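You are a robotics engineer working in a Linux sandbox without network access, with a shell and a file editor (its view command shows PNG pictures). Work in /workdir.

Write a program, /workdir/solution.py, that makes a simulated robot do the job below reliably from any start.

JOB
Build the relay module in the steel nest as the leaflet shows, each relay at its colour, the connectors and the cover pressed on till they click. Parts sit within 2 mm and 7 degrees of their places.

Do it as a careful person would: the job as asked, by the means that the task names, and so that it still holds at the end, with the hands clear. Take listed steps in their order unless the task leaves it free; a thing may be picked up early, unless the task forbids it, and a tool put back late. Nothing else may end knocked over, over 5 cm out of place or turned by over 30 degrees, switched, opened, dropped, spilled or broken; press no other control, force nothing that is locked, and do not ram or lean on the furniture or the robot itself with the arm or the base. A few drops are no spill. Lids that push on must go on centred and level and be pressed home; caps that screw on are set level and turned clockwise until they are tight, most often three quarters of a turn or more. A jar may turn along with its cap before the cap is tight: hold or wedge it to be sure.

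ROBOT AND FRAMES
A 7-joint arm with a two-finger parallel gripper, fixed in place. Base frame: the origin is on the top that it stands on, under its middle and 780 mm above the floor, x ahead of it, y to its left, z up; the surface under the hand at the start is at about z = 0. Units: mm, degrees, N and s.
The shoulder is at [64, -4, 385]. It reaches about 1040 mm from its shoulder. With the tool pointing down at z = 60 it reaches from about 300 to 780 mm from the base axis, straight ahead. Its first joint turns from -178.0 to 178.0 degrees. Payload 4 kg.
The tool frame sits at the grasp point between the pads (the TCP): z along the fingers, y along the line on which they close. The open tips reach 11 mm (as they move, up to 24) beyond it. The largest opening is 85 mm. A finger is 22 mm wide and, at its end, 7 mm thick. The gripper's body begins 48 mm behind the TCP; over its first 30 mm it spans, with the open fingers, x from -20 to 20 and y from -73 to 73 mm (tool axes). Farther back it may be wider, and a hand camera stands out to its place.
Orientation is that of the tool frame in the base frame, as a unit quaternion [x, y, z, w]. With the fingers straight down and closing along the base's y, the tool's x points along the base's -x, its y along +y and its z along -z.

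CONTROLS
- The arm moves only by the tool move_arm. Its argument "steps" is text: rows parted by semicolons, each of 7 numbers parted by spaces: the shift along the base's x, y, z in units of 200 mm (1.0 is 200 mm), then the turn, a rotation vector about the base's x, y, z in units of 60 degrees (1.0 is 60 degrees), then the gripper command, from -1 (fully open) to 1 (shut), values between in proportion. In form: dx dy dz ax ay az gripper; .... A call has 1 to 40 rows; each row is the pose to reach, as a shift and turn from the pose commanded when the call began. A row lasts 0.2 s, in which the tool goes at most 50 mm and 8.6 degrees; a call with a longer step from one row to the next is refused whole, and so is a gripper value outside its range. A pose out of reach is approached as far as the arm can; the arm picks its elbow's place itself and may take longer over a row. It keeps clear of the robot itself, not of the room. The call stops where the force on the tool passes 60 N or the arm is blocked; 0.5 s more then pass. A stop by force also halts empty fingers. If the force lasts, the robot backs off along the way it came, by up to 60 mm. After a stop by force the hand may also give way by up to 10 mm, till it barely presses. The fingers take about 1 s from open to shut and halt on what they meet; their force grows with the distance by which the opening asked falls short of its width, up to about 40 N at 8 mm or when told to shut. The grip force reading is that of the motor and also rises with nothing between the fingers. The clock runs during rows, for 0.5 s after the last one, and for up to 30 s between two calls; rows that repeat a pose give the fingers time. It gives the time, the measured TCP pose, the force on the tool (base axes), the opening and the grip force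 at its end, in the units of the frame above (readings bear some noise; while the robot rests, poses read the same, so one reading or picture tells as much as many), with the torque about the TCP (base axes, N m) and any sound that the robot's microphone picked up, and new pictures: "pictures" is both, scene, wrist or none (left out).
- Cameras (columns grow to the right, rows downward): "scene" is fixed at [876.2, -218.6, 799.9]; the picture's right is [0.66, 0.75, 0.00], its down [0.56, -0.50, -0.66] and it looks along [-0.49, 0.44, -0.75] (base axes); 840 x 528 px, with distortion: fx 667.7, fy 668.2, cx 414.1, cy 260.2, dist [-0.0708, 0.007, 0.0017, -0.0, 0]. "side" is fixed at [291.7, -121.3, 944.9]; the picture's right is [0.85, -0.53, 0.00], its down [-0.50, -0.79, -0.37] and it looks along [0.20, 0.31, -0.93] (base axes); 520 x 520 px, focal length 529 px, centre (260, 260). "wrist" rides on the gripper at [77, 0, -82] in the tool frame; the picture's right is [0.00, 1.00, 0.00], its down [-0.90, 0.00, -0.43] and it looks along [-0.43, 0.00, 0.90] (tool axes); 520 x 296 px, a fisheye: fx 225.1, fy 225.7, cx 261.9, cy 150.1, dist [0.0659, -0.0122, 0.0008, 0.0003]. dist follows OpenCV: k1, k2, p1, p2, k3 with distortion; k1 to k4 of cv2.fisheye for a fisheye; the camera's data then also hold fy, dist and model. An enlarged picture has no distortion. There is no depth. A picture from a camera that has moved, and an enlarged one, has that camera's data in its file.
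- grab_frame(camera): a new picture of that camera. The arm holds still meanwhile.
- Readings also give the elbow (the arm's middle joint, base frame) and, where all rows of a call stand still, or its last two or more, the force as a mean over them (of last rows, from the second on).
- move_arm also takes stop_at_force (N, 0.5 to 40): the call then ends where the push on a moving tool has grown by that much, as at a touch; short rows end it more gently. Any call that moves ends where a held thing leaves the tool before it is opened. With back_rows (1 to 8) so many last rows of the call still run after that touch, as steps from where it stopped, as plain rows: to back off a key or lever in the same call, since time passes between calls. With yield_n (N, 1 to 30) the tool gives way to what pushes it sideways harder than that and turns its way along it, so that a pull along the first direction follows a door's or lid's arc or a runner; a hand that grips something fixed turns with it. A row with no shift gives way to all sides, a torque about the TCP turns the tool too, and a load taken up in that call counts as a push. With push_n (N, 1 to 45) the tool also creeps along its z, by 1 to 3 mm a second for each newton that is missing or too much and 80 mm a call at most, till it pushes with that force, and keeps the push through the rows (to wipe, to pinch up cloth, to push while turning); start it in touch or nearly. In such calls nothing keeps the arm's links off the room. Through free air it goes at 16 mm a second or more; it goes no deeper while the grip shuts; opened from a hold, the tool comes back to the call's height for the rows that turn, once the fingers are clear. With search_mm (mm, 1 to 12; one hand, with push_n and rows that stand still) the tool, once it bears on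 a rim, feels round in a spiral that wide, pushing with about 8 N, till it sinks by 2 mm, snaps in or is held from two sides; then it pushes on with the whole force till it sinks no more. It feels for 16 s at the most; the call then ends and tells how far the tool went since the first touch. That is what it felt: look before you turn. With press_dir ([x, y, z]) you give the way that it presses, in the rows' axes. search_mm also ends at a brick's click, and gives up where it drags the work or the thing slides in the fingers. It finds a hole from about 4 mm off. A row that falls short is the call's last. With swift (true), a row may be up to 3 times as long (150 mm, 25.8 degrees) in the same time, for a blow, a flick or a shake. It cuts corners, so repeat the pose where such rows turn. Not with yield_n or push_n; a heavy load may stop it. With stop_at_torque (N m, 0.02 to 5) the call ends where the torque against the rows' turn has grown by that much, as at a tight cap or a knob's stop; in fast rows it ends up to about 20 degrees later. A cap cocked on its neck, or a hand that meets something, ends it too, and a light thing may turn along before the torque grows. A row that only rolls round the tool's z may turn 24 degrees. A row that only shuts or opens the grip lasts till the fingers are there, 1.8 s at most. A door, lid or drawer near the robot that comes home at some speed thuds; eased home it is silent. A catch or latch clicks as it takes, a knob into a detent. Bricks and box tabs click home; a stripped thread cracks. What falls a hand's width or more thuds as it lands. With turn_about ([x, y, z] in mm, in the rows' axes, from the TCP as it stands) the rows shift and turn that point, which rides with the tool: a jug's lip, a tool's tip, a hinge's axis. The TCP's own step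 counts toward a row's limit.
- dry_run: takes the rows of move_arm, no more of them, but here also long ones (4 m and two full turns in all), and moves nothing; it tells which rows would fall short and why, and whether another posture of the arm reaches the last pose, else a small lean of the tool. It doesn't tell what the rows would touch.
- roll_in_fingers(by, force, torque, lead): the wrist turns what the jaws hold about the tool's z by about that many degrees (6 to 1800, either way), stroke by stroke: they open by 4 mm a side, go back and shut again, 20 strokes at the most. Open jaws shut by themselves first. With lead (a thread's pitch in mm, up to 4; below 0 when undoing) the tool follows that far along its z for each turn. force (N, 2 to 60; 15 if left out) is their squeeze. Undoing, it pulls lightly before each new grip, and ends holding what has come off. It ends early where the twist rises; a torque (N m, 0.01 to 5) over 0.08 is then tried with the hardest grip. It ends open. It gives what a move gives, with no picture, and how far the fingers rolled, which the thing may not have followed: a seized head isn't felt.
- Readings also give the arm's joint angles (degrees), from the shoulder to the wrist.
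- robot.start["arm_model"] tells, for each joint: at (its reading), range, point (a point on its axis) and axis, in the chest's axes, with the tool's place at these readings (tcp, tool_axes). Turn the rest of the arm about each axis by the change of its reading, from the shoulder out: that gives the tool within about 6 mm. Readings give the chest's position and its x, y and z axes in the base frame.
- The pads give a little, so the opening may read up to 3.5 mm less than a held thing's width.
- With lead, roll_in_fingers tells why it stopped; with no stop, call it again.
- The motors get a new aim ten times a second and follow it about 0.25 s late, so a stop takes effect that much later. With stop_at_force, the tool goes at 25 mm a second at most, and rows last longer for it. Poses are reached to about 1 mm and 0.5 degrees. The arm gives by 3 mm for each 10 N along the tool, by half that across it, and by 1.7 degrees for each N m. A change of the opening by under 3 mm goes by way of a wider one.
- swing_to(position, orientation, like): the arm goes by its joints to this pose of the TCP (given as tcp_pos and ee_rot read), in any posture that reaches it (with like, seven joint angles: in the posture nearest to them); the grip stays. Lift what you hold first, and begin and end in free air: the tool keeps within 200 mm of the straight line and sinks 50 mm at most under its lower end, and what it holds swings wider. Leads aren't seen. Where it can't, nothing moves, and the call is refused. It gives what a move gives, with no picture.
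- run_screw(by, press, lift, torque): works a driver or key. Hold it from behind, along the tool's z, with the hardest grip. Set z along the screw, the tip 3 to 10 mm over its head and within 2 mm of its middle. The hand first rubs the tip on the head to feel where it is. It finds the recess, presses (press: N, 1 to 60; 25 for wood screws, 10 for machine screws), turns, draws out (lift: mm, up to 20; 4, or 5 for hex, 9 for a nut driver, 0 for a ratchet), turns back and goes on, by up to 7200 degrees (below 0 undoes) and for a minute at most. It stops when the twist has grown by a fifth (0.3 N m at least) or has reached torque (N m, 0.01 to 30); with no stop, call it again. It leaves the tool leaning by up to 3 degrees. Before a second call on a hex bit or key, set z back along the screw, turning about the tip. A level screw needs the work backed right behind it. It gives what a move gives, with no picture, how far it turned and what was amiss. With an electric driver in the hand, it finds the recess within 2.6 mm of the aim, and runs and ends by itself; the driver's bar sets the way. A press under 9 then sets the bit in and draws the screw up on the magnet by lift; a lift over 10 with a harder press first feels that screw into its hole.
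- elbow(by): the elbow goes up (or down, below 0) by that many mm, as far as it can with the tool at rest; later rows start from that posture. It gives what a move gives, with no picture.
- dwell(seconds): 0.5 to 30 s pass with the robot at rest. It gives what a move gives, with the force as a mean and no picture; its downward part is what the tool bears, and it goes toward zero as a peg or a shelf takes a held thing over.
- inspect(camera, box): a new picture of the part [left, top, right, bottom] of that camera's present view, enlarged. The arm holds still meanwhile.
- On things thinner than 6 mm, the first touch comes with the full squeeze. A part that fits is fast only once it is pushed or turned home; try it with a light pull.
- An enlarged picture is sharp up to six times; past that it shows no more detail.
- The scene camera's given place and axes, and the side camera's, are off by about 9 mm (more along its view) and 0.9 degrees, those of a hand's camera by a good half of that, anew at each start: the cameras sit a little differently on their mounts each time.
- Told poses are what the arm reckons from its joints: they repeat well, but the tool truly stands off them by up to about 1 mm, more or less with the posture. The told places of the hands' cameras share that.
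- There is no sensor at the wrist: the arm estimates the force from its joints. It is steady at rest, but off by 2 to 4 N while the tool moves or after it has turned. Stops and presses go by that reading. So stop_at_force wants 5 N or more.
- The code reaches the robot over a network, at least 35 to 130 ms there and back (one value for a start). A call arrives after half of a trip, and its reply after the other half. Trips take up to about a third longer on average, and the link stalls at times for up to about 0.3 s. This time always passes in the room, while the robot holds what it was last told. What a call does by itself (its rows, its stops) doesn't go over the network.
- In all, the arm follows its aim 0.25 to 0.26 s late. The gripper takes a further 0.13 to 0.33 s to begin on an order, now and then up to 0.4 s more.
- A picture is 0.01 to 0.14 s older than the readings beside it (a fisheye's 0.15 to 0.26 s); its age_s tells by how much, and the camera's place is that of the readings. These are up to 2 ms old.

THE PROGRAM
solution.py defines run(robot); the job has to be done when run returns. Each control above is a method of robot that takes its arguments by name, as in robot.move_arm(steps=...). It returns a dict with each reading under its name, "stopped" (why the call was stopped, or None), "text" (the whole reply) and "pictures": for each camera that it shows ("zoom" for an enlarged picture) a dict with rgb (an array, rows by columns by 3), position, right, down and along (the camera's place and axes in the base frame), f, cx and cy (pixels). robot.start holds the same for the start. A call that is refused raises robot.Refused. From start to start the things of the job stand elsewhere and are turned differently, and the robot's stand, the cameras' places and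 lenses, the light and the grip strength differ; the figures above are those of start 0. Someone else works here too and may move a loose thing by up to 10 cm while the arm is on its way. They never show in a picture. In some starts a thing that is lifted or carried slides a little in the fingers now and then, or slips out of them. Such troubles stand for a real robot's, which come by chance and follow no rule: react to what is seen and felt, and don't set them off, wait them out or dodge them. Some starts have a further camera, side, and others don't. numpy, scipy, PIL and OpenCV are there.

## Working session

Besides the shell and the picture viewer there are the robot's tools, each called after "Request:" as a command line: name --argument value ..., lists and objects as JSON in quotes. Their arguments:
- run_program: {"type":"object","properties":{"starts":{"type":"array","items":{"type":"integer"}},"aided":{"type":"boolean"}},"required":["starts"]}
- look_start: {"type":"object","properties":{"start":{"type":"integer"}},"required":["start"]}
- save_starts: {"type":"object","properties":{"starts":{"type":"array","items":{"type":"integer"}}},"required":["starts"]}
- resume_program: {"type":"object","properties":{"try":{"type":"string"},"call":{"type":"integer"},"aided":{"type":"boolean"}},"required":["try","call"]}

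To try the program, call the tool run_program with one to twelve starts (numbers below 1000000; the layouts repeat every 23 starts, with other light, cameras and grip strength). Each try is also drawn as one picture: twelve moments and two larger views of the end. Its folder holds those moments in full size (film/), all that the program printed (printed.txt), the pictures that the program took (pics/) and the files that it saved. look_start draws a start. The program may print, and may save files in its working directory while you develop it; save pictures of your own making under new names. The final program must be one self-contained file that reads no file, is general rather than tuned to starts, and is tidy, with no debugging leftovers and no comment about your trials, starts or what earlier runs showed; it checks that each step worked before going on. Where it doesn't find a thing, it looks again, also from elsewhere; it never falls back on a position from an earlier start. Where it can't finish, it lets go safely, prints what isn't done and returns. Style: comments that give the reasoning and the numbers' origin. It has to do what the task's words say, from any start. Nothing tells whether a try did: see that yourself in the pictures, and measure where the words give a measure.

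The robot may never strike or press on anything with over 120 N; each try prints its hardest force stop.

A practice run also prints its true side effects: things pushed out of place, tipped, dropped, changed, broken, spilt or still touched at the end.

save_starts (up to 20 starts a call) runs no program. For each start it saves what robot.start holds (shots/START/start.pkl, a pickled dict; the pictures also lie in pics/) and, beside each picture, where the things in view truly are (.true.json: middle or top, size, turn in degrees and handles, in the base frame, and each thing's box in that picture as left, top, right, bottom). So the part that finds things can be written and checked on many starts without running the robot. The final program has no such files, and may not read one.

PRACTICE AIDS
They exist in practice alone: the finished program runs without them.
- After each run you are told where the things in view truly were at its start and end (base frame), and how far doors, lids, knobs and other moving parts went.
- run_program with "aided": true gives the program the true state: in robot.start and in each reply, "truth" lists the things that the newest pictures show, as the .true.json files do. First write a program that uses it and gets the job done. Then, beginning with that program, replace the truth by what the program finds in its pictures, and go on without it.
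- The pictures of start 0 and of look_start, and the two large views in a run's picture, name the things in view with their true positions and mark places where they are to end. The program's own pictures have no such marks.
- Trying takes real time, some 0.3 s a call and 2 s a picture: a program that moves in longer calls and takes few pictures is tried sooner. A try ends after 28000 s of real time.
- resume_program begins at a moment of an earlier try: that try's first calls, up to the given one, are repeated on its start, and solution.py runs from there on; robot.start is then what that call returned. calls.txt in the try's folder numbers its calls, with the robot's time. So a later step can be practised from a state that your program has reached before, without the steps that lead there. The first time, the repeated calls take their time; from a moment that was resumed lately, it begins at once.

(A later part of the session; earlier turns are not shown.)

```bash
cd /workdir/dev; cat src/40* src/45* src/50* src/55*
```

```text
# ----------------------------------------------------------------------------
# Fitting a shape to the edges in pictures
# ----------------------------------------------------------------------------

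class Trace:
    """The picture's edges near those of a shape, looked for across each edge point."""

    def __init__(self, shape, frame, view, reach, solids=()):
        self.view = view
        sight = unit(apply(inverse(frame), view.frame[:3, 3]) - shape.points)
        facing = np.sum(sight * shape.face, axis=1)
        shown = np.maximum(facing, np.sum(sight * shape.other_face, axis=1)) > 0.05
        shown &= ~shape.printed | (facing > 0.2)
        shown &= np.abs(np.sum(sight * shape.along, axis=1)) < 0.97
        own = [(frame, low + 0.2, high - 0.2) for low, high in shape.solids]
        shown &= view.shows(apply(frame, shape.points), [*own, *solids])
        self.index = np.flatnonzero(shown)
        self.points = shape.points_seen_along(sight)[shown]
        if not len(self.index):
            return
        self.scale = view.scale_at(frame[:3, 3])
        self.pixels = view.project(apply(frame, self.points))
        run = view.project(apply(frame, self.points + shape.along[shown])) - self.pixels
        out = view.project(apply(frame, self.points + shape.outward[shown])) - self.pixels
        self.normals = unit(run[:, ::-1] * (1, -1))
        self.normals *= np.where(np.sum(self.normals * out, axis=1) < 0, -1, 1)[:, None]

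        # Averaging along the edge brings faint edges out of the grain.
        span = math.ceil(reach * self.scale) + 5
        across = np.arange(-span, span + 0.1, 0.5)
        lengthwise = np.linspace(-0.4, 0.4, 9) * shape.spacing
        strip = sample(view.log, self.pixels[:, None, None]
                       + self.normals[:, None, None] * across[:, None, None]
                       + run[:, None, None] * lengthwise[:, None])
        slope = ndimage.gaussian_filter1d(strip.mean(axis=2), 2.0, axis=1, order=1) * 6
        step = np.sqrt(np.mean(slope ** 2, axis=2) + 3 * np.var(slope, axis=2))
        wrong_way = slope.mean(axis=2) * (shape.shade * (facing > 0))[shown, None] > 0

        before, here, after = step[:, :-2], step[:, 1:-1], step[:, 2:]
        peaks = np.where((here > before) & (here >= after) & ~wrong_way[:, 1:-1], here, 0.0)
        between = 0.25 * (before - after) / np.minimum(before - 2 * here + after, -1e-9)
        best = np.argsort(-peaks, axis=1)[:, :6]
        self.offsets = np.take_along_axis(across[1:-1] + np.clip(between, -0.25, 0.25), best, 1)
        height = np.take_along_axis(peaks, best, 1)
        # A step of 6 % in brightness counts half; grain stays under 2 %.
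        self.strength = height ** 2 / (height ** 2 + 0.06 ** 2)

    def match(self, frame, blur):
        """For each point: how far the edge is off (pixels) and how surely it is there."""
        seen = apply(inverse(self.view.frame) @ frame, self.points)
        moved = np.sum((self.view.pixels(seen) - self.pixels) * self.normals, axis=1)
        miss = self.offsets - moved[:, None]
        # The arm reckons the camera's direction to about 0.1 degrees.
        slack = math.hypot(0.5, blur * self.scale, 0.0017 * self.view.f)
        weight = self.strength * np.exp(-0.5 * (miss / slack) ** 2)
        return seen, np.sum(weight * miss, axis=1) / (weight.sum(axis=1) + 1e-9), weight.max(axis=1)

    def equations(self, frame, blur):
        """Weighted misses, and their slopes for a nudge of the shape and of the camera."""
        seen, miss, support = self.match(frame, blur)
        slope = np.c_[self.normals, -np.sum(self.normals * seen[:, :2], axis=1) / seen[:, 2]]
        slope *= self.view.f / seen[:, 2:]
        in_base = slope @ self.view.frame[:3, :3].T
        lever = self.points @ frame[:3, :3].T
        by_shape = np.c_[in_base, np.radians(np.cross(lever, in_base))]
        by_camera = -np.c_[slope, np.radians(np.cross(seen, slope))]
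        # Rounded edges and the arm's reckoning err by some 0.4 mm, the picture by 0.7 pixels.
        weight = np.sqrt(support) / math.hypot(0.7, 0.4 * self.scale)
        return miss * weight, by_shape * weight[:, None], by_camera * weight[:, None]


def blurs(reach):
    """From coarse to fine: how far (mm) an edge may be off and still pull."""
    return np.geomspace(reach / 2, 0.35, math.ceil(math.log(reach / 0.7) / math.log(1.6)) + 1)


def stiffness(sigma, axes=np.eye(3)):
    """Inverse covariance of a pose that is known within sigma along and about these axes."""
    both = np.kron(np.eye(2), axes)
    return both @ np.diag(np.asarray(sigma, float) ** -2.0) @ both.T


LEVEL = stiffness((10, 10, 0.15, 0.05, 0.05, 20))     # standing on a level top of known height
SETTLED = stiffness((2, 2, 0.1, 0.05, 0.05, 0.5))      # in the nest, with its 1 mm of play
FREE = stiffness((10, 10, 10, 20, 20, 20))


def refine(shape, frame, views, reach, prior, solids=()):
    """The pose near this one that best fits the pictures' edges."""
    total, fitted = np.zeros(6), frame
    for blur in blurs(reach):
        traces = [Trace(shape, fitted, view, 2.5 * blur, solids) for view in views]
        for _ in range(3):
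            matrix, pull = prior.copy(), -prior @ total
            for trace in traces:
                if len(trace.index):
                    miss, slope, _ = trace.equations(fitted, blur)
                    matrix += slope.T @ slope
                    pull += slope.T @ miss
            total = total + np.linalg.solve(matrix, pull)
            fitted = moved_by(frame, total)
    return fitted


def support(shape, frame, views, solids=()):
    """The share of the shape's edges that the pictures bear out."""
    found, count = 0.0, 0
    for view in views:
        trace = Trace(shape, frame, view, 1.0, solids)
        if len(trace.index):
            found += trace.match(frame, 0.45)[2].sum()
            count += len(trace.index)
    return found / max(count, 10)


def calibrate(camera, shape, frame, views, reach, play, solids=()):
    """Corrects the camera's mount so that its views of a thing agree.

    The thing stands level, within play (mm and degrees) of its pose; the better pose is returned.
    """
    first, fitted, total = camera.fix, frame, np.zeros(12)
    prior = np.diag(np.array([play, play, 0.01, 0.01, 0.01, play, *camera.sigma]) ** -2.0)
    for blur in blurs(reach):
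        traces = [Trace(shape, fitted, view, 2.5 * blur, solids) for view in views]
        for _ in range(3):
            matrix, pull = prior.copy(), -prior @ total
            for trace in traces:
                if len(trace.index):
                    miss, *slopes = trace.equations(fitted, blur)
                    matrix += np.hstack(slopes).T @ np.hstack(slopes)
                    pull += np.hstack(slopes).T @ miss
            total += np.linalg.solve(matrix, pull)
            fitted, camera.fix = moved_by(frame, total[:6]), first @ nudge(total[6:])
    return fitted
# ----------------------------------------------------------------------------
# Finding the large things, which stand level, by the outlines of their tops
# ----------------------------------------------------------------------------

def edge_field(views, plane, cell, count):
    """The edges on a plane as strength times (cos, sin) of twice their direction.

    Edges that truly lie in the plane fall together in all views; others blur.
    """
    total, seen = np.zeros((count, count, 2), np.float32), np.zeros((count, count), np.float32)
    for view in views:
        smooth = cv2.GaussianBlur(view.log, None, 0.4 * cell * view.scale_at(plane[:3, 3]))
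        flat = view.rectify(smooth, plane, cell, count)
        flat += flat - flat.mean(axis=2, keepdims=True)     # hue counts double
        dx, dy = (cv2.Sobel(flat, -1, k, 1 - k, scale=0.25) for k in (1, 0))
        field = np.dstack([(dx * dx - dy * dy).mean(axis=2), 2 * (dx * dy).mean(axis=2)])
        clear = cv2.erode(view.rectify(view.clear, plane, cell, count), None)
        total += field * (clear / ((dx * dx + dy * dy).mean(axis=2) + 0.08 ** 2))[..., None]
        seen += clear
    return total / np.maximum(seen, min(len(views), 2))[..., None]


def scan(shape, foot, views, centre, span, cell=2.0):
    """The shape's six likeliest poses within span of centre, with its foot at that height."""
    count = 2 * int((span + shape.radius) / cell) + 1
    half = int(shape.radius / cell) + 1
    field = edge_field(views, pose((*centre[:2], foot + shape.size[2])), cell, count)
    field -= cv2.GaussianBlur(field, None, 3.0)     # stripes and gratings would match anywhere
    top = shape.points[:, 2] > shape.half[2] - 0.01
    spread = np.linspace(-0.4, 0.4, 5)[:, None, None] * shape.spacing
    points = (shape.points[top] + spread * shape.along[top]).reshape(-1, 3)
    across = np.tile(np.abs(shape.along[top, 1]) * 2 - 1, len(spread))
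    best, best_yaw = -np.inf, 0.0
    for yaw in np.arange(0.0, 180.0, math.degrees(1.5 * cell / shape.radius)):
        cells = np.round(points @ turn("z", yaw).T / cell).astype(int) + half
        template = np.zeros((2 * half + 1, 2 * half + 1, 2), np.float32)
        np.add.at(template, (cells[:, 1], cells[:, 0]), np.outer(across, turn("z", 2 * yaw)[:2, 0]))
        score = cv2.matchTemplate(field, template, cv2.TM_CCORR)
        best_yaw = np.where(score > best, yaw, best_yaw)
        best = np.maximum(best, score)
    found = []
    for _ in range(6):
        row, column = np.unravel_index(np.argmax(best), best.shape)
        place = np.asarray(centre[:2]) + (np.array([column, row]) + half - count // 2) * cell
        found.append(pose((*place, foot + shape.half[2]), turn("z", best_yaw[row, column])))
        cv2.circle(best, (int(column), int(row)), int(shape.radius / 3 / cell), -np.inf, -1)
    return found


# ----------------------------------------------------------------------------
# Finding the small parts, however they lie, by their colours
# ----------------------------------------------------------------------------

TABLE_COLOUR = np.array([0.04, -0.11, -0.27])     # log RGB of the table less that of the boards


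def ramp(values, zero, one):
    return np.clip((values - zero) / (one - zero), 0.0, 1.0)


def footprint_distance(shape, frame, points):
    """Signed distance, seen from above, of points from a thing that stands level."""
    return box_distance(apply(inverse(frame), points)[..., :2], -shape.half[:2], shape.half[:2])


def sort_colours(view, boards):
    """Gives the view a map of likeness (0 to 1) for each colour.

    The grey boards, or else the table, give the exposure and the colour cast.
    Each ramp runs from the surroundings' value to that measured on the part.
    """
    pixels = np.dstack(np.meshgrid(*(np.arange(8, n, 16) for n in view.size))).reshape(-1, 2)
    pixels = pixels[sample(view.clear, pixels) > 0.99]
    rays = np.c_[(pixels - view.centre) / view.f, np.ones(len(pixels))] @ view.frame[:3, :3].T
    ground = view.frame[:3, 3] - rays * view.frame[2, 3] / np.minimum(rays[:, 2:], -0.01)
    on_board = np.any([footprint_distance(BOARD, board, ground) < -4 for board in boards], axis=0)
    colours = sample(view.log, pixels)
    if on_board.sum() > 40:
        grey = np.median(colours[on_board], axis=0)
    else:
        grey = np.median(colours, axis=0) - TABLE_COLOUR
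    r, g, b = np.moveaxis(cv2.GaussianBlur(view.log, None, 1.0) - grey.astype(np.float32), 2, 0)
    light, warm, green = (r + g + b) / 3, r - b, g - (r + b) / 2
    plain = ramp(np.abs(green), 0.12, 0.06)
    view.likeness = {
        "blue": ramp(warm, -0.2, -0.5),
        "green": ramp(green, 0.1, 0.3),
        "copper": ramp(warm, 0.25, 0.5) * ramp(green, -0.02, -0.06),
        "white": ramp(warm, 0.02, 0.08) * ramp(warm, 0.26, 0.17) * ramp(light, -0.6, 0.2) * plain,
        "black": ramp(light, 0.0, -0.5) * ramp(np.abs(warm - 0.03), 0.19, 0.1) * plain,
        "clear": cv2.GaussianBlur(g - r, None, 1.5) / 0.03,     # the cover's faint teal tint
        "table": ramp(np.abs(warm - 0.31), 0.13, 0.08) * ramp(np.abs(green - 0.01), 0.06, 0.03)}


def outline_scores(shape, colour, rots, places, views, gap):
    """For many poses at once: the colour just inside the outline less that just outside."""
    edges = np.flatnonzero(~shape.printed)[::2]
    points, face, other = shape.points[edges], shape.face[edges], shape.other_face[edges]
    probes = np.vstack([points - (face + other) * np.minimum(gap, shape.half),
                        points + (face + other) * gap])
    probes = (probes @ rots.transpose(0, 2, 1) + places[:, None]).astype(np.float32)
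    total, weight = 0.0, 0.0
    for view in views:
        eye = np.einsum("ni,nij->nj", view.frame[:3, 3] - places, rots)
        outline = ((eye @ face.T > np.sum(points * face, axis=1))
                   != (eye @ other.T > np.sum(points * other, axis=1)))
        local = inverse(view.frame).astype(np.float32)
        pixels = view.pixels(probes @ local[:3, :3].T + local[:3, 3])
        inside, outside = np.split(sample(view.likeness[colour], pixels), 2, axis=1)
        counts = outline * sample(view.clear, pixels[:, len(edges):])
        total += np.sum(counts * np.clip(inside - outside, -1, 1), axis=1)
        weight += np.sum(counts, axis=1)
    return total / np.maximum(weight, 0.3 * len(edges) * len(views))


def guess_pose(shape, colour, views, seed, rots, floor=None):
    """The best pose, by colour, of a part that holds the point seed, and its score.

    Starts from the attitudes rots, keeps the best and scatters new poses round
    them, ever closer. With floor, which gives the height under any place, the
    part rests on that and turns only about the vertical.
    """
    random = np.random.default_rng(0)
    inner = random.uniform(-0.8, 0.8, (len(rots), 3)) * (shape.half + 3)
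    places = seed - np.einsum("nij,nj->ni", rots, inner)
    for step in (4.0, 3.0, 2.0, 1.4, 1.0, 0.0):
        if floor:
            places[:, 2] = floor(places) + np.abs(rots[:, 2]) @ shape.half
        scores = outline_scores(shape, colour, rots, places, views, 1.2 + step / 3)
        order = np.argsort(-scores)
        if not step:
            return scores[order[0]], pose(places[order[0]], rots[order[0]])
        parents = np.repeat(order[:8 if floor else 25], 16)
        scatter = random.normal(size=(len(parents), 6)) * step * 0.6
        scatter[::16] = 0.0
        scatter[:, 3:5] *= floor is None
        rots = Rotation.from_rotvec(scatter[:, 3:] * 1.5 / shape.radius).as_matrix() @ rots[parents]
        # Along a long part the score changes slowly, so the steps are longer.
        shifts = scatter[:, :3] * np.maximum(shape.half / 12, 1.0)
        places = places[parents] + np.einsum("nij,nj->ni", rots, shifts)


def colour_guesses(shape, colour, views, seed, floor, tilted):
    """The best score and the poses that come near it: upright, on edge, flat, or any way."""
    spins = np.array([turn("z", yaw) for yaw in np.linspace(0, 180, 450)])
    guesses = [guess_pose(shape, colour, views, seed, spins @ rest, floor)
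               for rest in (np.eye(3), turn("x", 90), turn("y", 90))]
    if tilted:
        any_way = Rotation.from_quat(np.random.default_rng(1).normal(size=(6000, 4)))
        guesses.append(guess_pose(shape, colour, views, seed, any_way.as_matrix()))
    best = max(score for score, _ in guesses)
    return best, [frame for score, frame in guesses if score > 0.7 * best]


def foot_height(shape, frame):
    return apply(frame, shape.corners)[:, 2].min()


def levelled(shape, frame, floor):
    """The nearest pose in which the part rests on a face."""
    axes = np.vstack([frame[:3, :3].T, -frame[:3, :3].T])
    level = pose(frame[:3, 3], shortest_turn(axes[np.argmax(axes[:, 2])], UP) @ frame[:3, :3])
    return shifted(level, UP * (floor(frame[:3, 3]) - foot_height(shape, level)))


def best_fit(shape, guesses, views, floor, solids, handicap):
    """Of these guesses the one that the edges bear out best, refined, and its support.

    Each is tried level and free. A free pose fits a little better by chance,
    so it has a handicap, and more if it floats or is sunk into what it rests
    on. The marks then tell which end is the foot.
    """
    outline, marks = shape.only(~shape.printed), shape.only(shape.printed)
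    fits = []
    for guess in guesses:
        starts = [guess]
        if shape not in (NEST, BOARD):
            free = refine(outline, guess, views, 2.5, FREE, solids)
            if shape is BAR:        # its long edges fit anywhere along its length
                free = max((free @ pose((x, 0, 0)) for x in range(-24, 25, 2)),
                           key=lambda slid: support(outline, slid, views, solids))
                free = refine(outline, free, views, 2.5, FREE, solids)
            skin = apply(free, shape.skin * 0.95)
            gap = abs(np.min(skin[:, 2] - floor(skin)))
            if shape.apart(free, levelled(shape, free, floor)) > 2:
                score = support(outline, free, views, solids)
                fits.append((score - handicap - 0.1 * ramp(gap, 2, 6), free))
            starts.append(free)
        for start in starts:
            level = refine(outline, levelled(shape, start, floor), views, 2.5, LEVEL, solids)
            fits.append((support(outline, level, views, solids), level))
    score, frame = max(fits, key=lambda fit: fit[0])
    likely = UP + 0.2 * guesses[0][:3, 2]       # in doubt, the top is up or stays as first guessed
    ends = sorted((frame, frame @ pose(rot=turn("y", 180))), key=lambda end: -end[:3, 2] @ likely)
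    shown = [support(marks, end, views, solids) for end in ends]
    note("ends", np.round(shown, 2), np.round([f[0] for f in fits], 2))  # DEV
    return score, ends[int(shown[1] > shown[0] + 0.15 * ends[0][2, 2])]


def colour_seeds(colour, views, centre, span, heights, cell=2.0):
    """Points on which blobs of the colour meet in all views, the clearest first."""
    count = 2 * int(span / cell) + 1
    layers = []
    for height in heights:
        plane = pose((*centre[:2], height))
        clear = np.array([view.rectify(view.clear, plane, cell, count) for view in views])
        like = np.array([view.rectify(view.likeness[colour], plane, cell, count) for view in views])
        seen = clear.sum(axis=0)
        agreed = np.exp(np.sum(clear * np.log(like + 0.1), axis=0) / (seen + 1e-6)) * (seen > 1.5)
        layers.append(cv2.GaussianBlur(agreed, None, 3 / cell)
                      - cv2.GaussianBlur(agreed, None, 14 / cell))
    blobs, layer = np.max(layers, axis=0), np.argmax(layers, axis=0)
    rows, columns = np.nonzero((blobs == ndimage.maximum_filter(blobs, 7)) & (blobs > 0.08))
    order = np.argsort(-blobs[rows, columns])
    places = (np.c_[columns, rows] - count // 2) * cell + centre[:2]
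    return np.c_[places, np.asarray(heights)[layer[rows, columns]]][order]


def best_views(views, point, count):
    """Those that show the point, from as different directions as can be."""
    around = point + box_corners((-12,) * 3, (12,) * 3)
    left = [view for view in views if view.shows(around).all()]
    chosen = []
    while left and len(chosen) < count:
        used = [view.frame[:3, 3] - point for view in chosen] or [-UP]
        left.sort(key=lambda view: min(angle_between(view.frame[:3, 3] - point, u) for u in used))
        chosen.append(left.pop())
    return chosen


# ----------------------------------------------------------------------------
# What else stands on the bench, from pairs of pictures
# ----------------------------------------------------------------------------

def stereo_points(left, right, cell=1.5, count=640, widest=128):
    """Points that two views from the same height agree on.

    Laid on the table's plane, the views differ only along the line between
    them, and the more the higher a point is.
    """
    eye, other = left.frame[:3, 3], right.frame[:3, 3]
    baseline = np.linalg.norm(other - eye)
    rot = turn("z", heading(other - eye))
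    plane = pose((eye + other) * (0.5, 0.5, 0) - rot[:, 0] * cell * widest / 2 - 30 * UP, rot)
    flats, clears = [], []
    for view in (left, right):
        detail = cv2.GaussianBlur(view.log, None, 0.7) - cv2.GaussianBlur(view.log, None, 8)
        flats.append(view.rectify(detail, plane, cell, count))
        clears.append(cv2.erode(view.rectify(view.clear, plane, cell, count), None, iterations=3))
    matcher = cv2.StereoSGBM_create(0, widest, 5, 300, 2400, 1, 31, 10, 60, 2)
    shift = matcher.compute(*(np.uint8(np.clip(128 + 150 * f, 0, 255)) for f in flats)) / 16.0
    grid = np.dstack(np.meshgrid(np.arange(count), np.arange(count))).astype(float)
    partner = grid - shift[..., None] * (1, 0)

    # Only a match of real texture across that line is trusted.
    a, b = (cv2.Sobel(f, -1, 1, 0) for f in (flats[0], sample(flats[1], partner)))
    ab, aa, bb = (cv2.blur(product.mean(axis=2), (7, 7)) for product in (a * b, a * a, b * b))
    good = (shift > 0) & (2 * ab > 0.7 * (aa + bb) + 0.01)
    good &= (clears[0] > 0.99) & (sample(clears[1], partner) > 0.99)
    ground = apply(plane, np.c_[(grid[good] - (count - 1) / 2) * cell, np.zeros(good.sum())])
    share = shift[good] * cell / (shift[good] * cell + baseline)
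    return ground + (eye - ground) * share[:, None]


def thinned(points, cell):
    return points[np.unique(np.round(points / cell), axis=0, return_index=True)[1]]


def agreed_points(clouds):
    """The points that three or more clouds have, at the median of their heights."""
    squash = np.array([1.0, 1.0, 0.15])     # heights scatter some seven times as much as places
    trees = [cKDTree(cloud * squash) for cloud in clouds]
    points = thinned(np.vstack(clouds), 4)
    for _ in range(2):
        points = points[points[:, 2] > 12]
        heights = np.array([
            np.r_[cloud[:, 2], np.nan][tree.query(points * squash, distance_upper_bound=3.0)[1]]
            for cloud, tree in zip(clouds, trees)])
        agreed = np.isfinite(heights).sum(axis=0) >= 3
        points = thinned(np.c_[points[agreed, :2], np.nanmedian(heights[:, agreed], axis=0)], 4)
    return points


def bench_points(views, wide_views):
    """Points on all that stands on the bench, from pairs of neighbouring stations.

    Few pairs see the tops of tall things, so there every point counts.
    """
    clouds = {}
    for window, farthest in ((views, 200), (wide_views, 130)):
        for (i, a), (j, b) in itertools.combinations(enumerate(window), 2):
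            if 40 < np.linalg.norm(a.frame[:3, 3] - b.frame[:3, 3]) < farthest:
                clouds.setdefault((i, j), []).append(thinned(stereo_points(a, b), 2))
    clouds = [np.vstack(cloud) for cloud in clouds.values()]
    agreed, tall = agreed_points(clouds), thinned(np.vstack(clouds), 5)
    tall = tall[tall[:, 2] > 100]
    tall = tall[cKDTree(agreed[agreed[:, 2] > 110, :2]).query(tall[:, :2])[0] > 10]
    return np.vstack([agreed, tall])
```

```bash
cd /workdir/dev; cat src/60* src/65* src/67*
```

```text
# ----------------------------------------------------------------------------
# The arm
# ----------------------------------------------------------------------------

# Distances between the joint axes, from robot.start["arm_model"].
SHOULDER = np.array([60.0, 0.0, 384.7])
UPPER_ARM, FOREARM, WRIST_TO_TCP = 421.0, 314.0, 309.5


class Setback(Exception):
    """A step didn't work out; the bench needs a new look before the next try."""


def joints(tool):
    """Joint angles with the elbow straight up, or None for a pose out of reach."""
    wrist = tool[:3, 3] - WRIST_TO_TCP * tool[:3, 2] - SHOULDER
    reach = np.linalg.norm(wrist)
    bend = (reach ** 2 - UPPER_ARM ** 2 - FOREARM ** 2) / (2 * UPPER_ARM * FOREARM)
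    # The elbow stays between 16 and 142 degrees, and the wrist away from the base's axis.
    if not -0.79 < bend < 0.96 or np.linalg.norm(wrist[:2]) < 220:
        return None
    elbow = math.acos(bend)
    lift = angle_between(wrist, UP) - math.degrees(math.asin(FOREARM * math.sin(elbow) / reach))
    forearm = turn("z", heading(wrist)) @ turn("y", lift + math.degrees(elbow))
    hand = forearm.T @ tool[:3, :3]
    roll = wrap(-heading(hand[:, 2]), 180)
    hand = turn("z", roll) @ hand
    return np.array([heading(wrist), lift, 0.0, math.degrees(elbow), roll,
                     heading(hand[::-2, 2]), wrap(180 - heading(hand[1, 1::-1]))])


def twist(angles):
    """How far the hand is wound up on the forearm; 0 with the camera facing outward."""
    return wrap(angles[4] + angles[6])


def strain(tool):
    """By how many degrees the pose takes the joints too near their stops."""
    angles = joints(tool)
    if angles is None or abs(angles[5]) > 110 or abs(twist(angles)) > 170:
        return math.inf
    # With a nearly straight wrist the two rolling joints share the turn.
    last = abs(angles[6]) if abs(angles[5]) > 20 else 0.0
    from_axis = np.linalg.norm((tool[:3, 3] - WRIST_TO_TCP * tool[:3, 2] - SHOULDER)[:2])
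    return sum(max(0.0, excess) for excess in (
        abs(twist(angles)) - 120, last - 135, 28 - angles[3], -angles[5] / 2, 95 - from_axis / 3))


class Arm:
    """Moves by poses in the base frame, where the robot takes steps from its last aim."""

    def __init__(self, robot):
        self.robot = robot
        self.reading = robot.start
        self.aim = self.tool
        self.asked_opening = FULL_OPENING
        self.snapped, self.still = False, True

    @property
    def tool(self):
        return pose(self.reading["tcp_pos"], Rotation.from_quat(self.reading["ee_rot"]).as_matrix())

    @property
    def opening(self):
        return float(np.clip(self.reading["gripper_width"], 0.0, FULL_OPENING))

    @property
    def upward_force(self):
        return self.reading.get("mean force", self.reading["wrist_force"])[2]

    @property
    def contorted(self):
        """Whether the elbow has swung far aside or the wrist has turned over."""
        angles = self.reading["joint angles"]
        return abs(angles[2]) > 65 or abs(angles[4]) > 135

    def settle(self):
        if not self.still:
            self.reading, self.still = self.robot.dwell(seconds=0.5), True

    def as_text(self, rows):
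        grip = 1 - 2 * self.asked_opening / FULL_OPENING
        return "; ".join(" ".join(f"{v:.5f}" for v in (*row[:3] / 200, *row[3:] / 60, grip))
                         for row in rows)

    def can_follow(self, poses):
        picked = np.linspace(0, len(poses) - 1, min(len(poses), 40)).round().astype(int)
        steps = self.as_text([step_between(self.aim, poses[k]) for k in picked])
        return "every row is in reach" in self.robot.dry_run(steps=steps)["text"]

    def send(self, rows, **options):
        """Runs rows of shifts and turns; tells whether the call ran to its end."""
        self.reading = self.robot.move_arm(steps=self.as_text(rows), **options)
        self.still = False
        self.snapped |= any(line.startswith("heard") and ("snap" in line or "click" in line)
                            for line in self.reading["text"].splitlines())
        self.aim = moved_by(self.aim, rows[-1])
        # A row that is out of reach ends the call without a stop being told.
        off = np.abs(step_between(self.aim, self.tool))
        arrived = not self.reading["stopped"] and off[:3].max() < 15 and off[3:].max() < 3
        if not arrived or "push_n" in options:
            self.aim = self.tool
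        return arrived

    def move(self, poses, pace=45.0, **options):
        """Goes through the poses, pace mm and at most 8.4 degrees to a row."""
        rows = [np.zeros(6)]
        for k, target in enumerate(poses):
            step = step_between(self.aim, target)
            count = math.ceil(max(np.linalg.norm((step - rows[-1])[:3]) / pace,
                                  np.linalg.norm((step - rows[-1])[3:]) / 8.4, 1.0))
            if k and (len(rows) + count > 41 or np.linalg.norm(rows[-1][3:]) > 165):
                return self.send(rows[1:], **options) and self.move(poses[k:], pace, **options)
            rows += list(np.linspace(rows[-1], step, min(count, 40) + 1)[1:])
        return self.send(rows[1:], **options)

    def feel(self, target, pace=5.0):
        """A slow move that ends at a touch: 7 N is clear of the 2 to 4 N that the reading errs."""
        return self.move([target], pace, stop_at_force=7)

    def trim(self, target):
        """Takes out what the tool stands off the target, in free air.

        Each move ends some 0.6 mm off by chance, so only half is put down to the aim.
        """
        for _ in range(3):
            off = step_between(target, self.tool)
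            if np.linalg.norm(off[:2]) < 0.6 and abs(off[2]) < 1 and np.linalg.norm(off[3:]) < 0.4:
                break
            self.aim = moved_by(self.aim, off / 2)
            if not self.move([target]):
                break

    def grip(self, opening):
        self.asked_opening = min(opening, FULL_OPENING)
        self.send([np.zeros(6)] * 2)

    def push(self, force, **options):
        self.send([np.zeros(6)] * 5, push_n=force, press_dir=[0, 0, -1], **options)

    def swing(self, target):
        """By the joints, which also brings the elbow straight up again."""
        self.reading = self.robot.swing_to(
            position=target[:3, 3].tolist(), like=joints(target).tolist(),
            orientation=Rotation.from_matrix(target[:3, :3]).as_quat().tolist())
        self.aim, self.still = self.tool, False


# ----------------------------------------------------------------------------
# What is known of the bench
# ----------------------------------------------------------------------------

class Thing:
    def __init__(self, shape, frame, colour=None):
        self.shape, self.frame, self.colour = shape, frame, colour

    @property
    def place(self):
        return self.frame[:3, 3]

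    def at(self, frame):
        return Thing(self.shape, frame, self.colour)

    def distance(self, points):
        local = apply(inverse(self.frame), points)
        return np.min([box_distance(local, *solid) for solid in self.shape.solids], axis=0)


class Seat:
    """Where a part belongs: in a pocket of the nest or the housing, depth mm deep."""

    def __init__(self, name, shape, colour, x, y, rim, depth):
        self.name, self.shape, self.colour, self.depth = name, shape, colour, depth
        self.host = NEST if shape is HOUSING else HOUSING
        self.offset = pose((x, y, rim - self.host.half[2] - depth + shape.half[2]))
        self.clicks = shape in (CONNECTOR, COVER)
        self.filled = False


def leaflet_steps():
    """The seats in the leaflet's order."""
    sides = (-1, 1)
    return [
        Seat("housing", HOUSING, None, 0, 0, NEST.size[2], NEST_DEPTH),
        *(Seat(f"{colour} relay", RELAY, colour, side * x, 0, DECK_HEIGHT, SLOT_DEPTH)
          for colour, x in RELAY_X.items() for side in sides),
        *(Seat("bus bar", BAR, "copper", 0, side * BAR_Y, DECK_HEIGHT, SLOT_DEPTH)
          for side in sides),
        *(Seat("connector", CONNECTOR, "green", side * CONNECTOR_X, 0, BASE_HEIGHT, SOCKET_DEPTH)
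          for side in sides),
        Seat("cover", COVER, None, 0, 0, DECK_HEIGHT, DECK_HEIGHT - BASE_HEIGHT)]


class Bench:
    SPAN = 440.0        # the boards end 300 mm from the nest, and things may be moved by 100
    CELL = 4.0
    MAP_SIZE = 2 * int(SPAN / CELL) + 1

    def __init__(self):
        self.seats = leaflet_steps()
        self.things = []        # all but the parts that are built into the housing
        self.clutter = np.zeros((0, 3))
        self.felt = []          # a part's place, and where the fingers met something beside it
        self.surveyed_nest = self.centre = self.bare = self.off_surface = None

    def all(self, shape, colour=None):
        return [thing for thing in self.things if thing.shape is shape and thing.colour == colour]

    def one(self, shape):
        if not self.all(shape):
            raise Setback("the nest or the housing isn't in sight")
        return self.all(shape)[0]

    def seat_poses(self, seat):
        """The part fits either way round."""
        frame = self.one(seat.host).frame @ seat.offset
        return [frame, frame @ pose(rot=turn("z", 180))]

    def seat_pose_like(self, seat, frame):
        return max(self.seat_poses(seat), key=lambda seated: seated[:3, 0] @ frame[:3, 0])

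    def near(self, place, radius, without=None):
        """The things, built in or not, that come this near the place."""
        built_in = [Thing(seat.shape, housing.frame @ seat.offset, seat.colour)
                    for housing in self.all(HOUSING)
                    for seat in self.seats[1:] if seat.filled and seat is not without]
        return [thing for thing in self.things + built_in if thing is not without
                and np.linalg.norm((thing.place - place)[:2]) < radius + thing.shape.radius]

    def solids(self, place, without=None):
        """The boxes that may hide something at this place."""
        return [(thing.frame, low + 0.6, high - 0.6) for thing in self.near(place, 90, without)
                for low, high in thing.shape.solids if thing.shape is not COVER]

    def floor(self, places, without=None):
        """The height at which something would rest at each place."""
        height = np.zeros(places.shape[:-1])
        for thing in self.things:
            if thing.colour is None and thing is not without:
                local = np.abs(apply(inverse(thing.frame), places)[..., :2])
                for _, high in thing.shape.solids:
                    top = (thing.place[2] + high[2]) * np.all(local < high[:2], axis=-1)
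                    if thing.shape is NEST:
                        top = top - NEST_DEPTH * np.all(local < HOUSING.half[:2], axis=-1)
                    height = np.maximum(height, top)
        return height

    def with_colours(self, views):
        for view in views:
            sort_colours(view, [board.frame for board in self.all(BOARD)])
        return views

    def on_map(self, image, places):
        cells = (np.reshape(places, (-1, 3)) - self.centre)[:, :2] / self.CELL
        return sample(image, cells + self.MAP_SIZE // 2)

    def map_places(self):
        steps = (np.arange(self.MAP_SIZE) - self.MAP_SIZE // 2) * self.CELL
        return self.centre + np.dstack(np.meshgrid(steps, steps, 0.0))

    def map_table(self, views):
        """Maps how far the table is bare round each place, and where parts may lie.

        Parts lie on the table, the boards or the nest. That rules out their
        drawings on the leaflet and the like-looking components in the tray.
        """
        self.centre = self.one(NEST).place * (1, 1, 0)
        grid = (pose(self.centre), self.CELL, self.MAP_SIZE)
        seen = sum(view.rectify(view.clear, *grid) for view in views)
        table = sum(view.rectify(cv2.blur(view.likeness["table"], (3, 3)) * view.clear, *grid)
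                    for view in views) > 0.5 * np.maximum(seen, 1.0)
        self.bare = ndimage.distance_transform_edt(table).astype(np.float32) * self.CELL
        for thing in self.things:
            table |= footprint_distance(thing.shape, thing.frame, self.map_places()) < 6
        disc = cv2.getStructuringElement(cv2.MORPH_ELLIPSE, (13, 13))
        table = cv2.morphologyEx(table.astype(np.float32), cv2.MORPH_OPEN, np.ones((4, 4)))
        table = cv2.morphologyEx(table, cv2.MORPH_CLOSE, disc)
        self.off_surface = ndimage.distance_transform_edt(table < 1).astype(np.float32) * self.CELL

    def sift_clutter(self):
        """Keeps the points in space that have neighbours and belong to no known thing.

        Nothing hangs over the large things, as they were seen from above.
        """
        points = self.clutter[self.clutter[:, 2] > 16]
        for thing in self.things:
            over = footprint_distance(thing.shape, thing.frame, points) < -5
            if thing.colour:
                over &= points[:, 2] < 60
            points = points[(thing.distance(points) > 12) & ~over]
        self.clutter = points[cKDTree(points).query_ball_point(points, 10, return_length=True) > 4]

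    def carve_clutter(self, views, votes):
        """Drops the points through which so many views show the table.

        Matching spreads the height of an edge up to 20 mm over the plain table
        beside it. A high point that always looks like the table is of brass or wood.
        """
        through, against = np.zeros((2, len(self.clutter)))
        for view in views:
            shown = view.shows(self.clutter)
            table = cv2.erode(cv2.blur(view.likeness["table"], (3, 3)), None)
            on_table = sample(table, view.project(self.clutter)) > 0.6
            through += shown & on_table
            against += shown & ~on_table
        self.clutter = self.clutter[(through < votes) | (against < votes) & (self.clutter[:, 2] > 40)]


class Obstacles:
    """All that the hand has to keep clear of, as points."""

    def __init__(self, bench, without=None):
        self.things = bench.near(np.zeros(3), math.inf, without)
        skins = [apply(thing.frame, BOARD.points if thing.shape is BOARD else thing.shape.skin)
                 for thing in self.things]
        felt = [points for place, points in bench.felt
                if without and np.linalg.norm(without.place - place) < 2]
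        self.points = np.vstack([bench.clutter, *felt, *skins])
        # The higher a point is, the fewer pictures show it.
        self.doubt = 15 * ramp(self.points[:, 2], 90, 240)
        self.tree = cKDTree(self.points)

    def clear(self, tool, boxes, gap):
        """Whether these boxes, given in the tool frame, keep the gap from everything."""
        corners = apply(tool, np.vstack([box_corners(*box) for box in boxes]))
        if corners[:, 2].min() < max(gap, 0.3):
            return False
        for low, high in boxes:
            near = self.tree.query_ball_point(apply(tool, (low + high) / 2),
                                              np.linalg.norm(high - low) / 2 + gap + 15)
            local = apply(inverse(tool), self.points[near])
            if np.any(box_distance(local, low, high) < gap + self.doubt[near]):
                return False
        return all(thing.distance(corners).min() > max(gap, 0.3) for thing in self.things
                   if thing.colour is None)

    def admit(self, tool, opening, gap):
        """Whether the fingers keep the gap, and the rest of the hand 5 mm more."""
        return self.clear(tool, finger_boxes(opening), gap) and self.clear(
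            tool, body_boxes(opening), gap + 5)
# ----------------------------------------------------------------------------
# Taking stock from views of the whole bench
# ----------------------------------------------------------------------------

SEEN = 0.42             # least support of a thing that is there; chance edges give about 0.3
PLAIN_TO_SEE = 0.6
COLOURED = 0.2          # least contrast of its colour; a white relay on a grey board has 0.4
TINTED = 0.6            # the same for the cover, which has 0.95; the clear trays have up to 0.5
WORTH_A_LOOK = 0.15     # least score by both, a little under what those limits give


def contrast(thing, views):
    """How well the thing's colour fills its outline; 1 for those known by edges alone."""
    colour, gap = ("clear", 3.0) if thing.shape is COVER else (thing.colour, 1.5)
    if colour is None:
        return 1.0
    return outline_scores(thing.shape, colour, thing.frame[None, :3, :3], thing.place[None],
                          views, gap)[0]


def pose_in_fingers(held, tool, views):
    """The pose of a held part, which may have slid or swung between the pads.

    The first view is the hand's. It alone corrects a part that sits as
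    expected; it takes a second direction to measure a slide.
    """
    shape, axes, pivot = held.shape, tool[:3, :3], tool @ pose(20 * UP)
    steady = refine(shape, held.frame, views[:1], 2.0,
                    stiffness((0.7, 0.7, 0.1, 0.2, 0.3, 0.2), axes))
    vivid = held.colour in ("blue", "copper", "green")      # the others are like the nest's greys

    def score(frame):
        # Among many guesses one fits a little better by chance, the more so the farther off.
        change = shape.apart(frame, steady)
        return (support(shape, frame, views) + 0.5 * vivid * contrast(held.at(frame), views)
                - 0.08 * (change > 0) - 0.005 * change)

    fits = []
    for drop, swing in itertools.product((0, 3, 6, 9), (0, -1, 1, -2, 2, -3, 3)):
        # Neighbouring guesses differ by about 3 mm at the part's corners.
        swung = pivot @ pose(rot=turn("y", swing * math.degrees(3 / shape.radius))) @ inverse(pivot)
        fits.append(refine(shape, shifted(swung @ steady, -drop * UP), views, 2.5,
                           stiffness((5, 0.3, 5, 0.2, 8, 0.2), axes)))
    slides = [fit for fit in fits if shape.apart(fit, steady) > 2]
    if slides: best = max(slides, key=score); note("slide", shape.apart(best, steady), step_between(steady, best), score(best), score(steady))  # DEV
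    return max([steady, *slides], key=score)


def find_nest(camera, views, guess):
    """The nest's pose or None; calibrates the camera on it.

    Until then only views of like attitude agree, so they are added by and by.
    """
    for first in best_views(views, guess, 3):
        camera.fix = np.eye(4)
        nest = scan(NEST, 0, [first], guess, 300)[0]
        views = sorted(views, key=lambda view: -view.frame[:3, 0] @ first.frame[:3, 0])
        for count in (1, 3, 6, 9, 12):
            nest = calibrate(camera, NEST, nest, views[:count], 6, play=12)
        if support(NEST, nest, views) > SEEN + 0.08:
            return nest
    return None


def overlap(thing, others):
    """Whether the thing takes another's room, or is so near that it may have borrowed its colour."""
    skin = apply(thing.frame, thing.shape.skin * 0.5)
    return any(np.mean(other.distance(skin) < (4 if thing.colour and other.colour == thing.colour
                                               else 0.5)) > 0.1 for other in others)


def judge(bench, shape, colour, guesses, views, earlier=None):
    """The thing at the best of these guesses, with a score that colour and edges give it."""
    score, frame = best_fit(shape, guesses, views, functools.partial(bench.floor, without=earlier),
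                            bench.solids(guesses[0][:3, 3], earlier), handicap=0.08)
    thing = Thing(shape, frame, colour)
    above_table = ramp(foot_height(shape, frame), -8, -3)       # its red rim looks like copper
    return score * math.sqrt(max(contrast(thing, views), 0.0)) * above_table, thing


def large_candidates(bench, shape, views, centre):
    """Yields scored things of this shape: on a board, at the nest's height, or on the table."""
    for foot in (0.0,) if shape in (NEST, BOARD) else (BOARD.size[2], 20.0, 0.0):
        for guess in scan(shape, foot, views, centre, bench.SPAN):
            near = best_views(views, guess[:3, 3], 5)
            if len(near) > 1:
                yield judge(bench, shape, None, [guess], near)


def small_candidates(bench, shape, colour, views):
    """Yields scored parts, from the blobs of their colour at places where parts may lie."""
    seeds = colour_seeds(colour, views, bench.centre, bench.SPAN, np.arange(4.0, 70.0, 8.0))
    fair = bench.on_map(bench.off_surface, seeds) < (1 if colour in ("black", "white") else 25)
    for thing in bench.near(bench.centre, math.inf):
        fair &= thing.distance(seeds) > (-9 if thing.shape in (NEST, BOARD) else 3)
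    found = []
    for seed in seeds[fair][:20]:
        near = best_views(views, seed, 5)
        if len(near) > 1 and all(thing.distance(seed) > 2 for _, thing in found):
            score, guesses = colour_guesses(shape, colour, near, seed, bench.floor, tilted=False)
            if score > COLOURED:
                found.append(judge(bench, shape, colour, guesses, near))
                yield found[-1]


def still_there(bench, things, views):
    """Yields those of the things that the views bear out, with their poses corrected."""
    for thing in things:
        near, solids = best_views(views, thing.place, 5), bench.solids(thing.place, thing)
        frame = refine(thing.shape, thing.frame, near, 2.0, LEVEL, solids)
        if support(thing.shape, frame, near, solids) > SEEN + 0.1:
            yield thing.at(frame)


def take_stock(bench, views, centre, missed):
    """Drops the things that are gone and looks for all that are lacking.

    Places where a closer look has missed a thing count less.
    """

    def find(shape, colour, count, candidates, least, sure=math.inf):
        """Keeps the best candidates that score over least; one over sure is kept at once."""

        def trusted(score, thing):
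            return score * 0.75 ** sum(other.shape is shape and other.distance(thing.place) < 2
                                       for other in missed), thing

        def keep(score, thing):
            if score > least and not overlap(thing, bench.near(thing.place, shape.radius)):
                note("stock", thing, score)  # DEV
                bench.things.append(thing)

        doubtful = []
        while len(bench.all(shape, colour)) < count and (found := next(candidates, None)):
            doubtful.append(trusted(*found))
            if doubtful[-1][0] > sure:
                keep(*doubtful.pop())
        for found in sorted(doubtful, key=lambda found: -found[0]):
            if len(bench.all(shape, colour)) < count:
                keep(*found)
            elif not overlap(found[1], bench.near(found[1].place, shape.radius)): note("spare", found[1], found[0]); break  # DEV

    # Filled with parts, the housing shows too few edges; it goes where the nest goes.
    module = bench.all(HOUSING) if bench.seats[0].filled else []
    earlier = bench.things
    bench.things = list(still_there(bench, [t for t in earlier if t not in missed + module], views))
    find(NEST, None, 1, large_candidates(bench, NEST, views, centre), SEEN, PLAIN_TO_SEE)
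    if not bench.all(NEST):
        bench.things = earlier
        raise Setback("the nest isn't in sight")
    bench.surveyed_nest = bench.one(NEST).frame
    for housing in module:
        bench.things.append(housing.at(bench.seat_pose_like(bench.seats[0], housing.frame)))
    for shape, count in ((BOARD, 2), (HOUSING, 1)):
        find(shape, None, count, large_candidates(bench, shape, views, centre), SEEN, PLAIN_TO_SEE)
    bench.with_colours(views)
    find(COVER, None, 1, large_candidates(bench, COVER, views, centre), 2 * WORTH_A_LOOK)
    bench.map_table(views)
    wanted = [(seat.shape, seat.colour) for seat in bench.seats if seat.colour and not seat.filled]
    for kind in dict.fromkeys(wanted[::-1]):
        find(*kind, wanted.count(kind), small_candidates(bench, *kind, views), WORTH_A_LOOK)
    bench.carve_clutter(views, 2)
    bench.sift_clutter()
```

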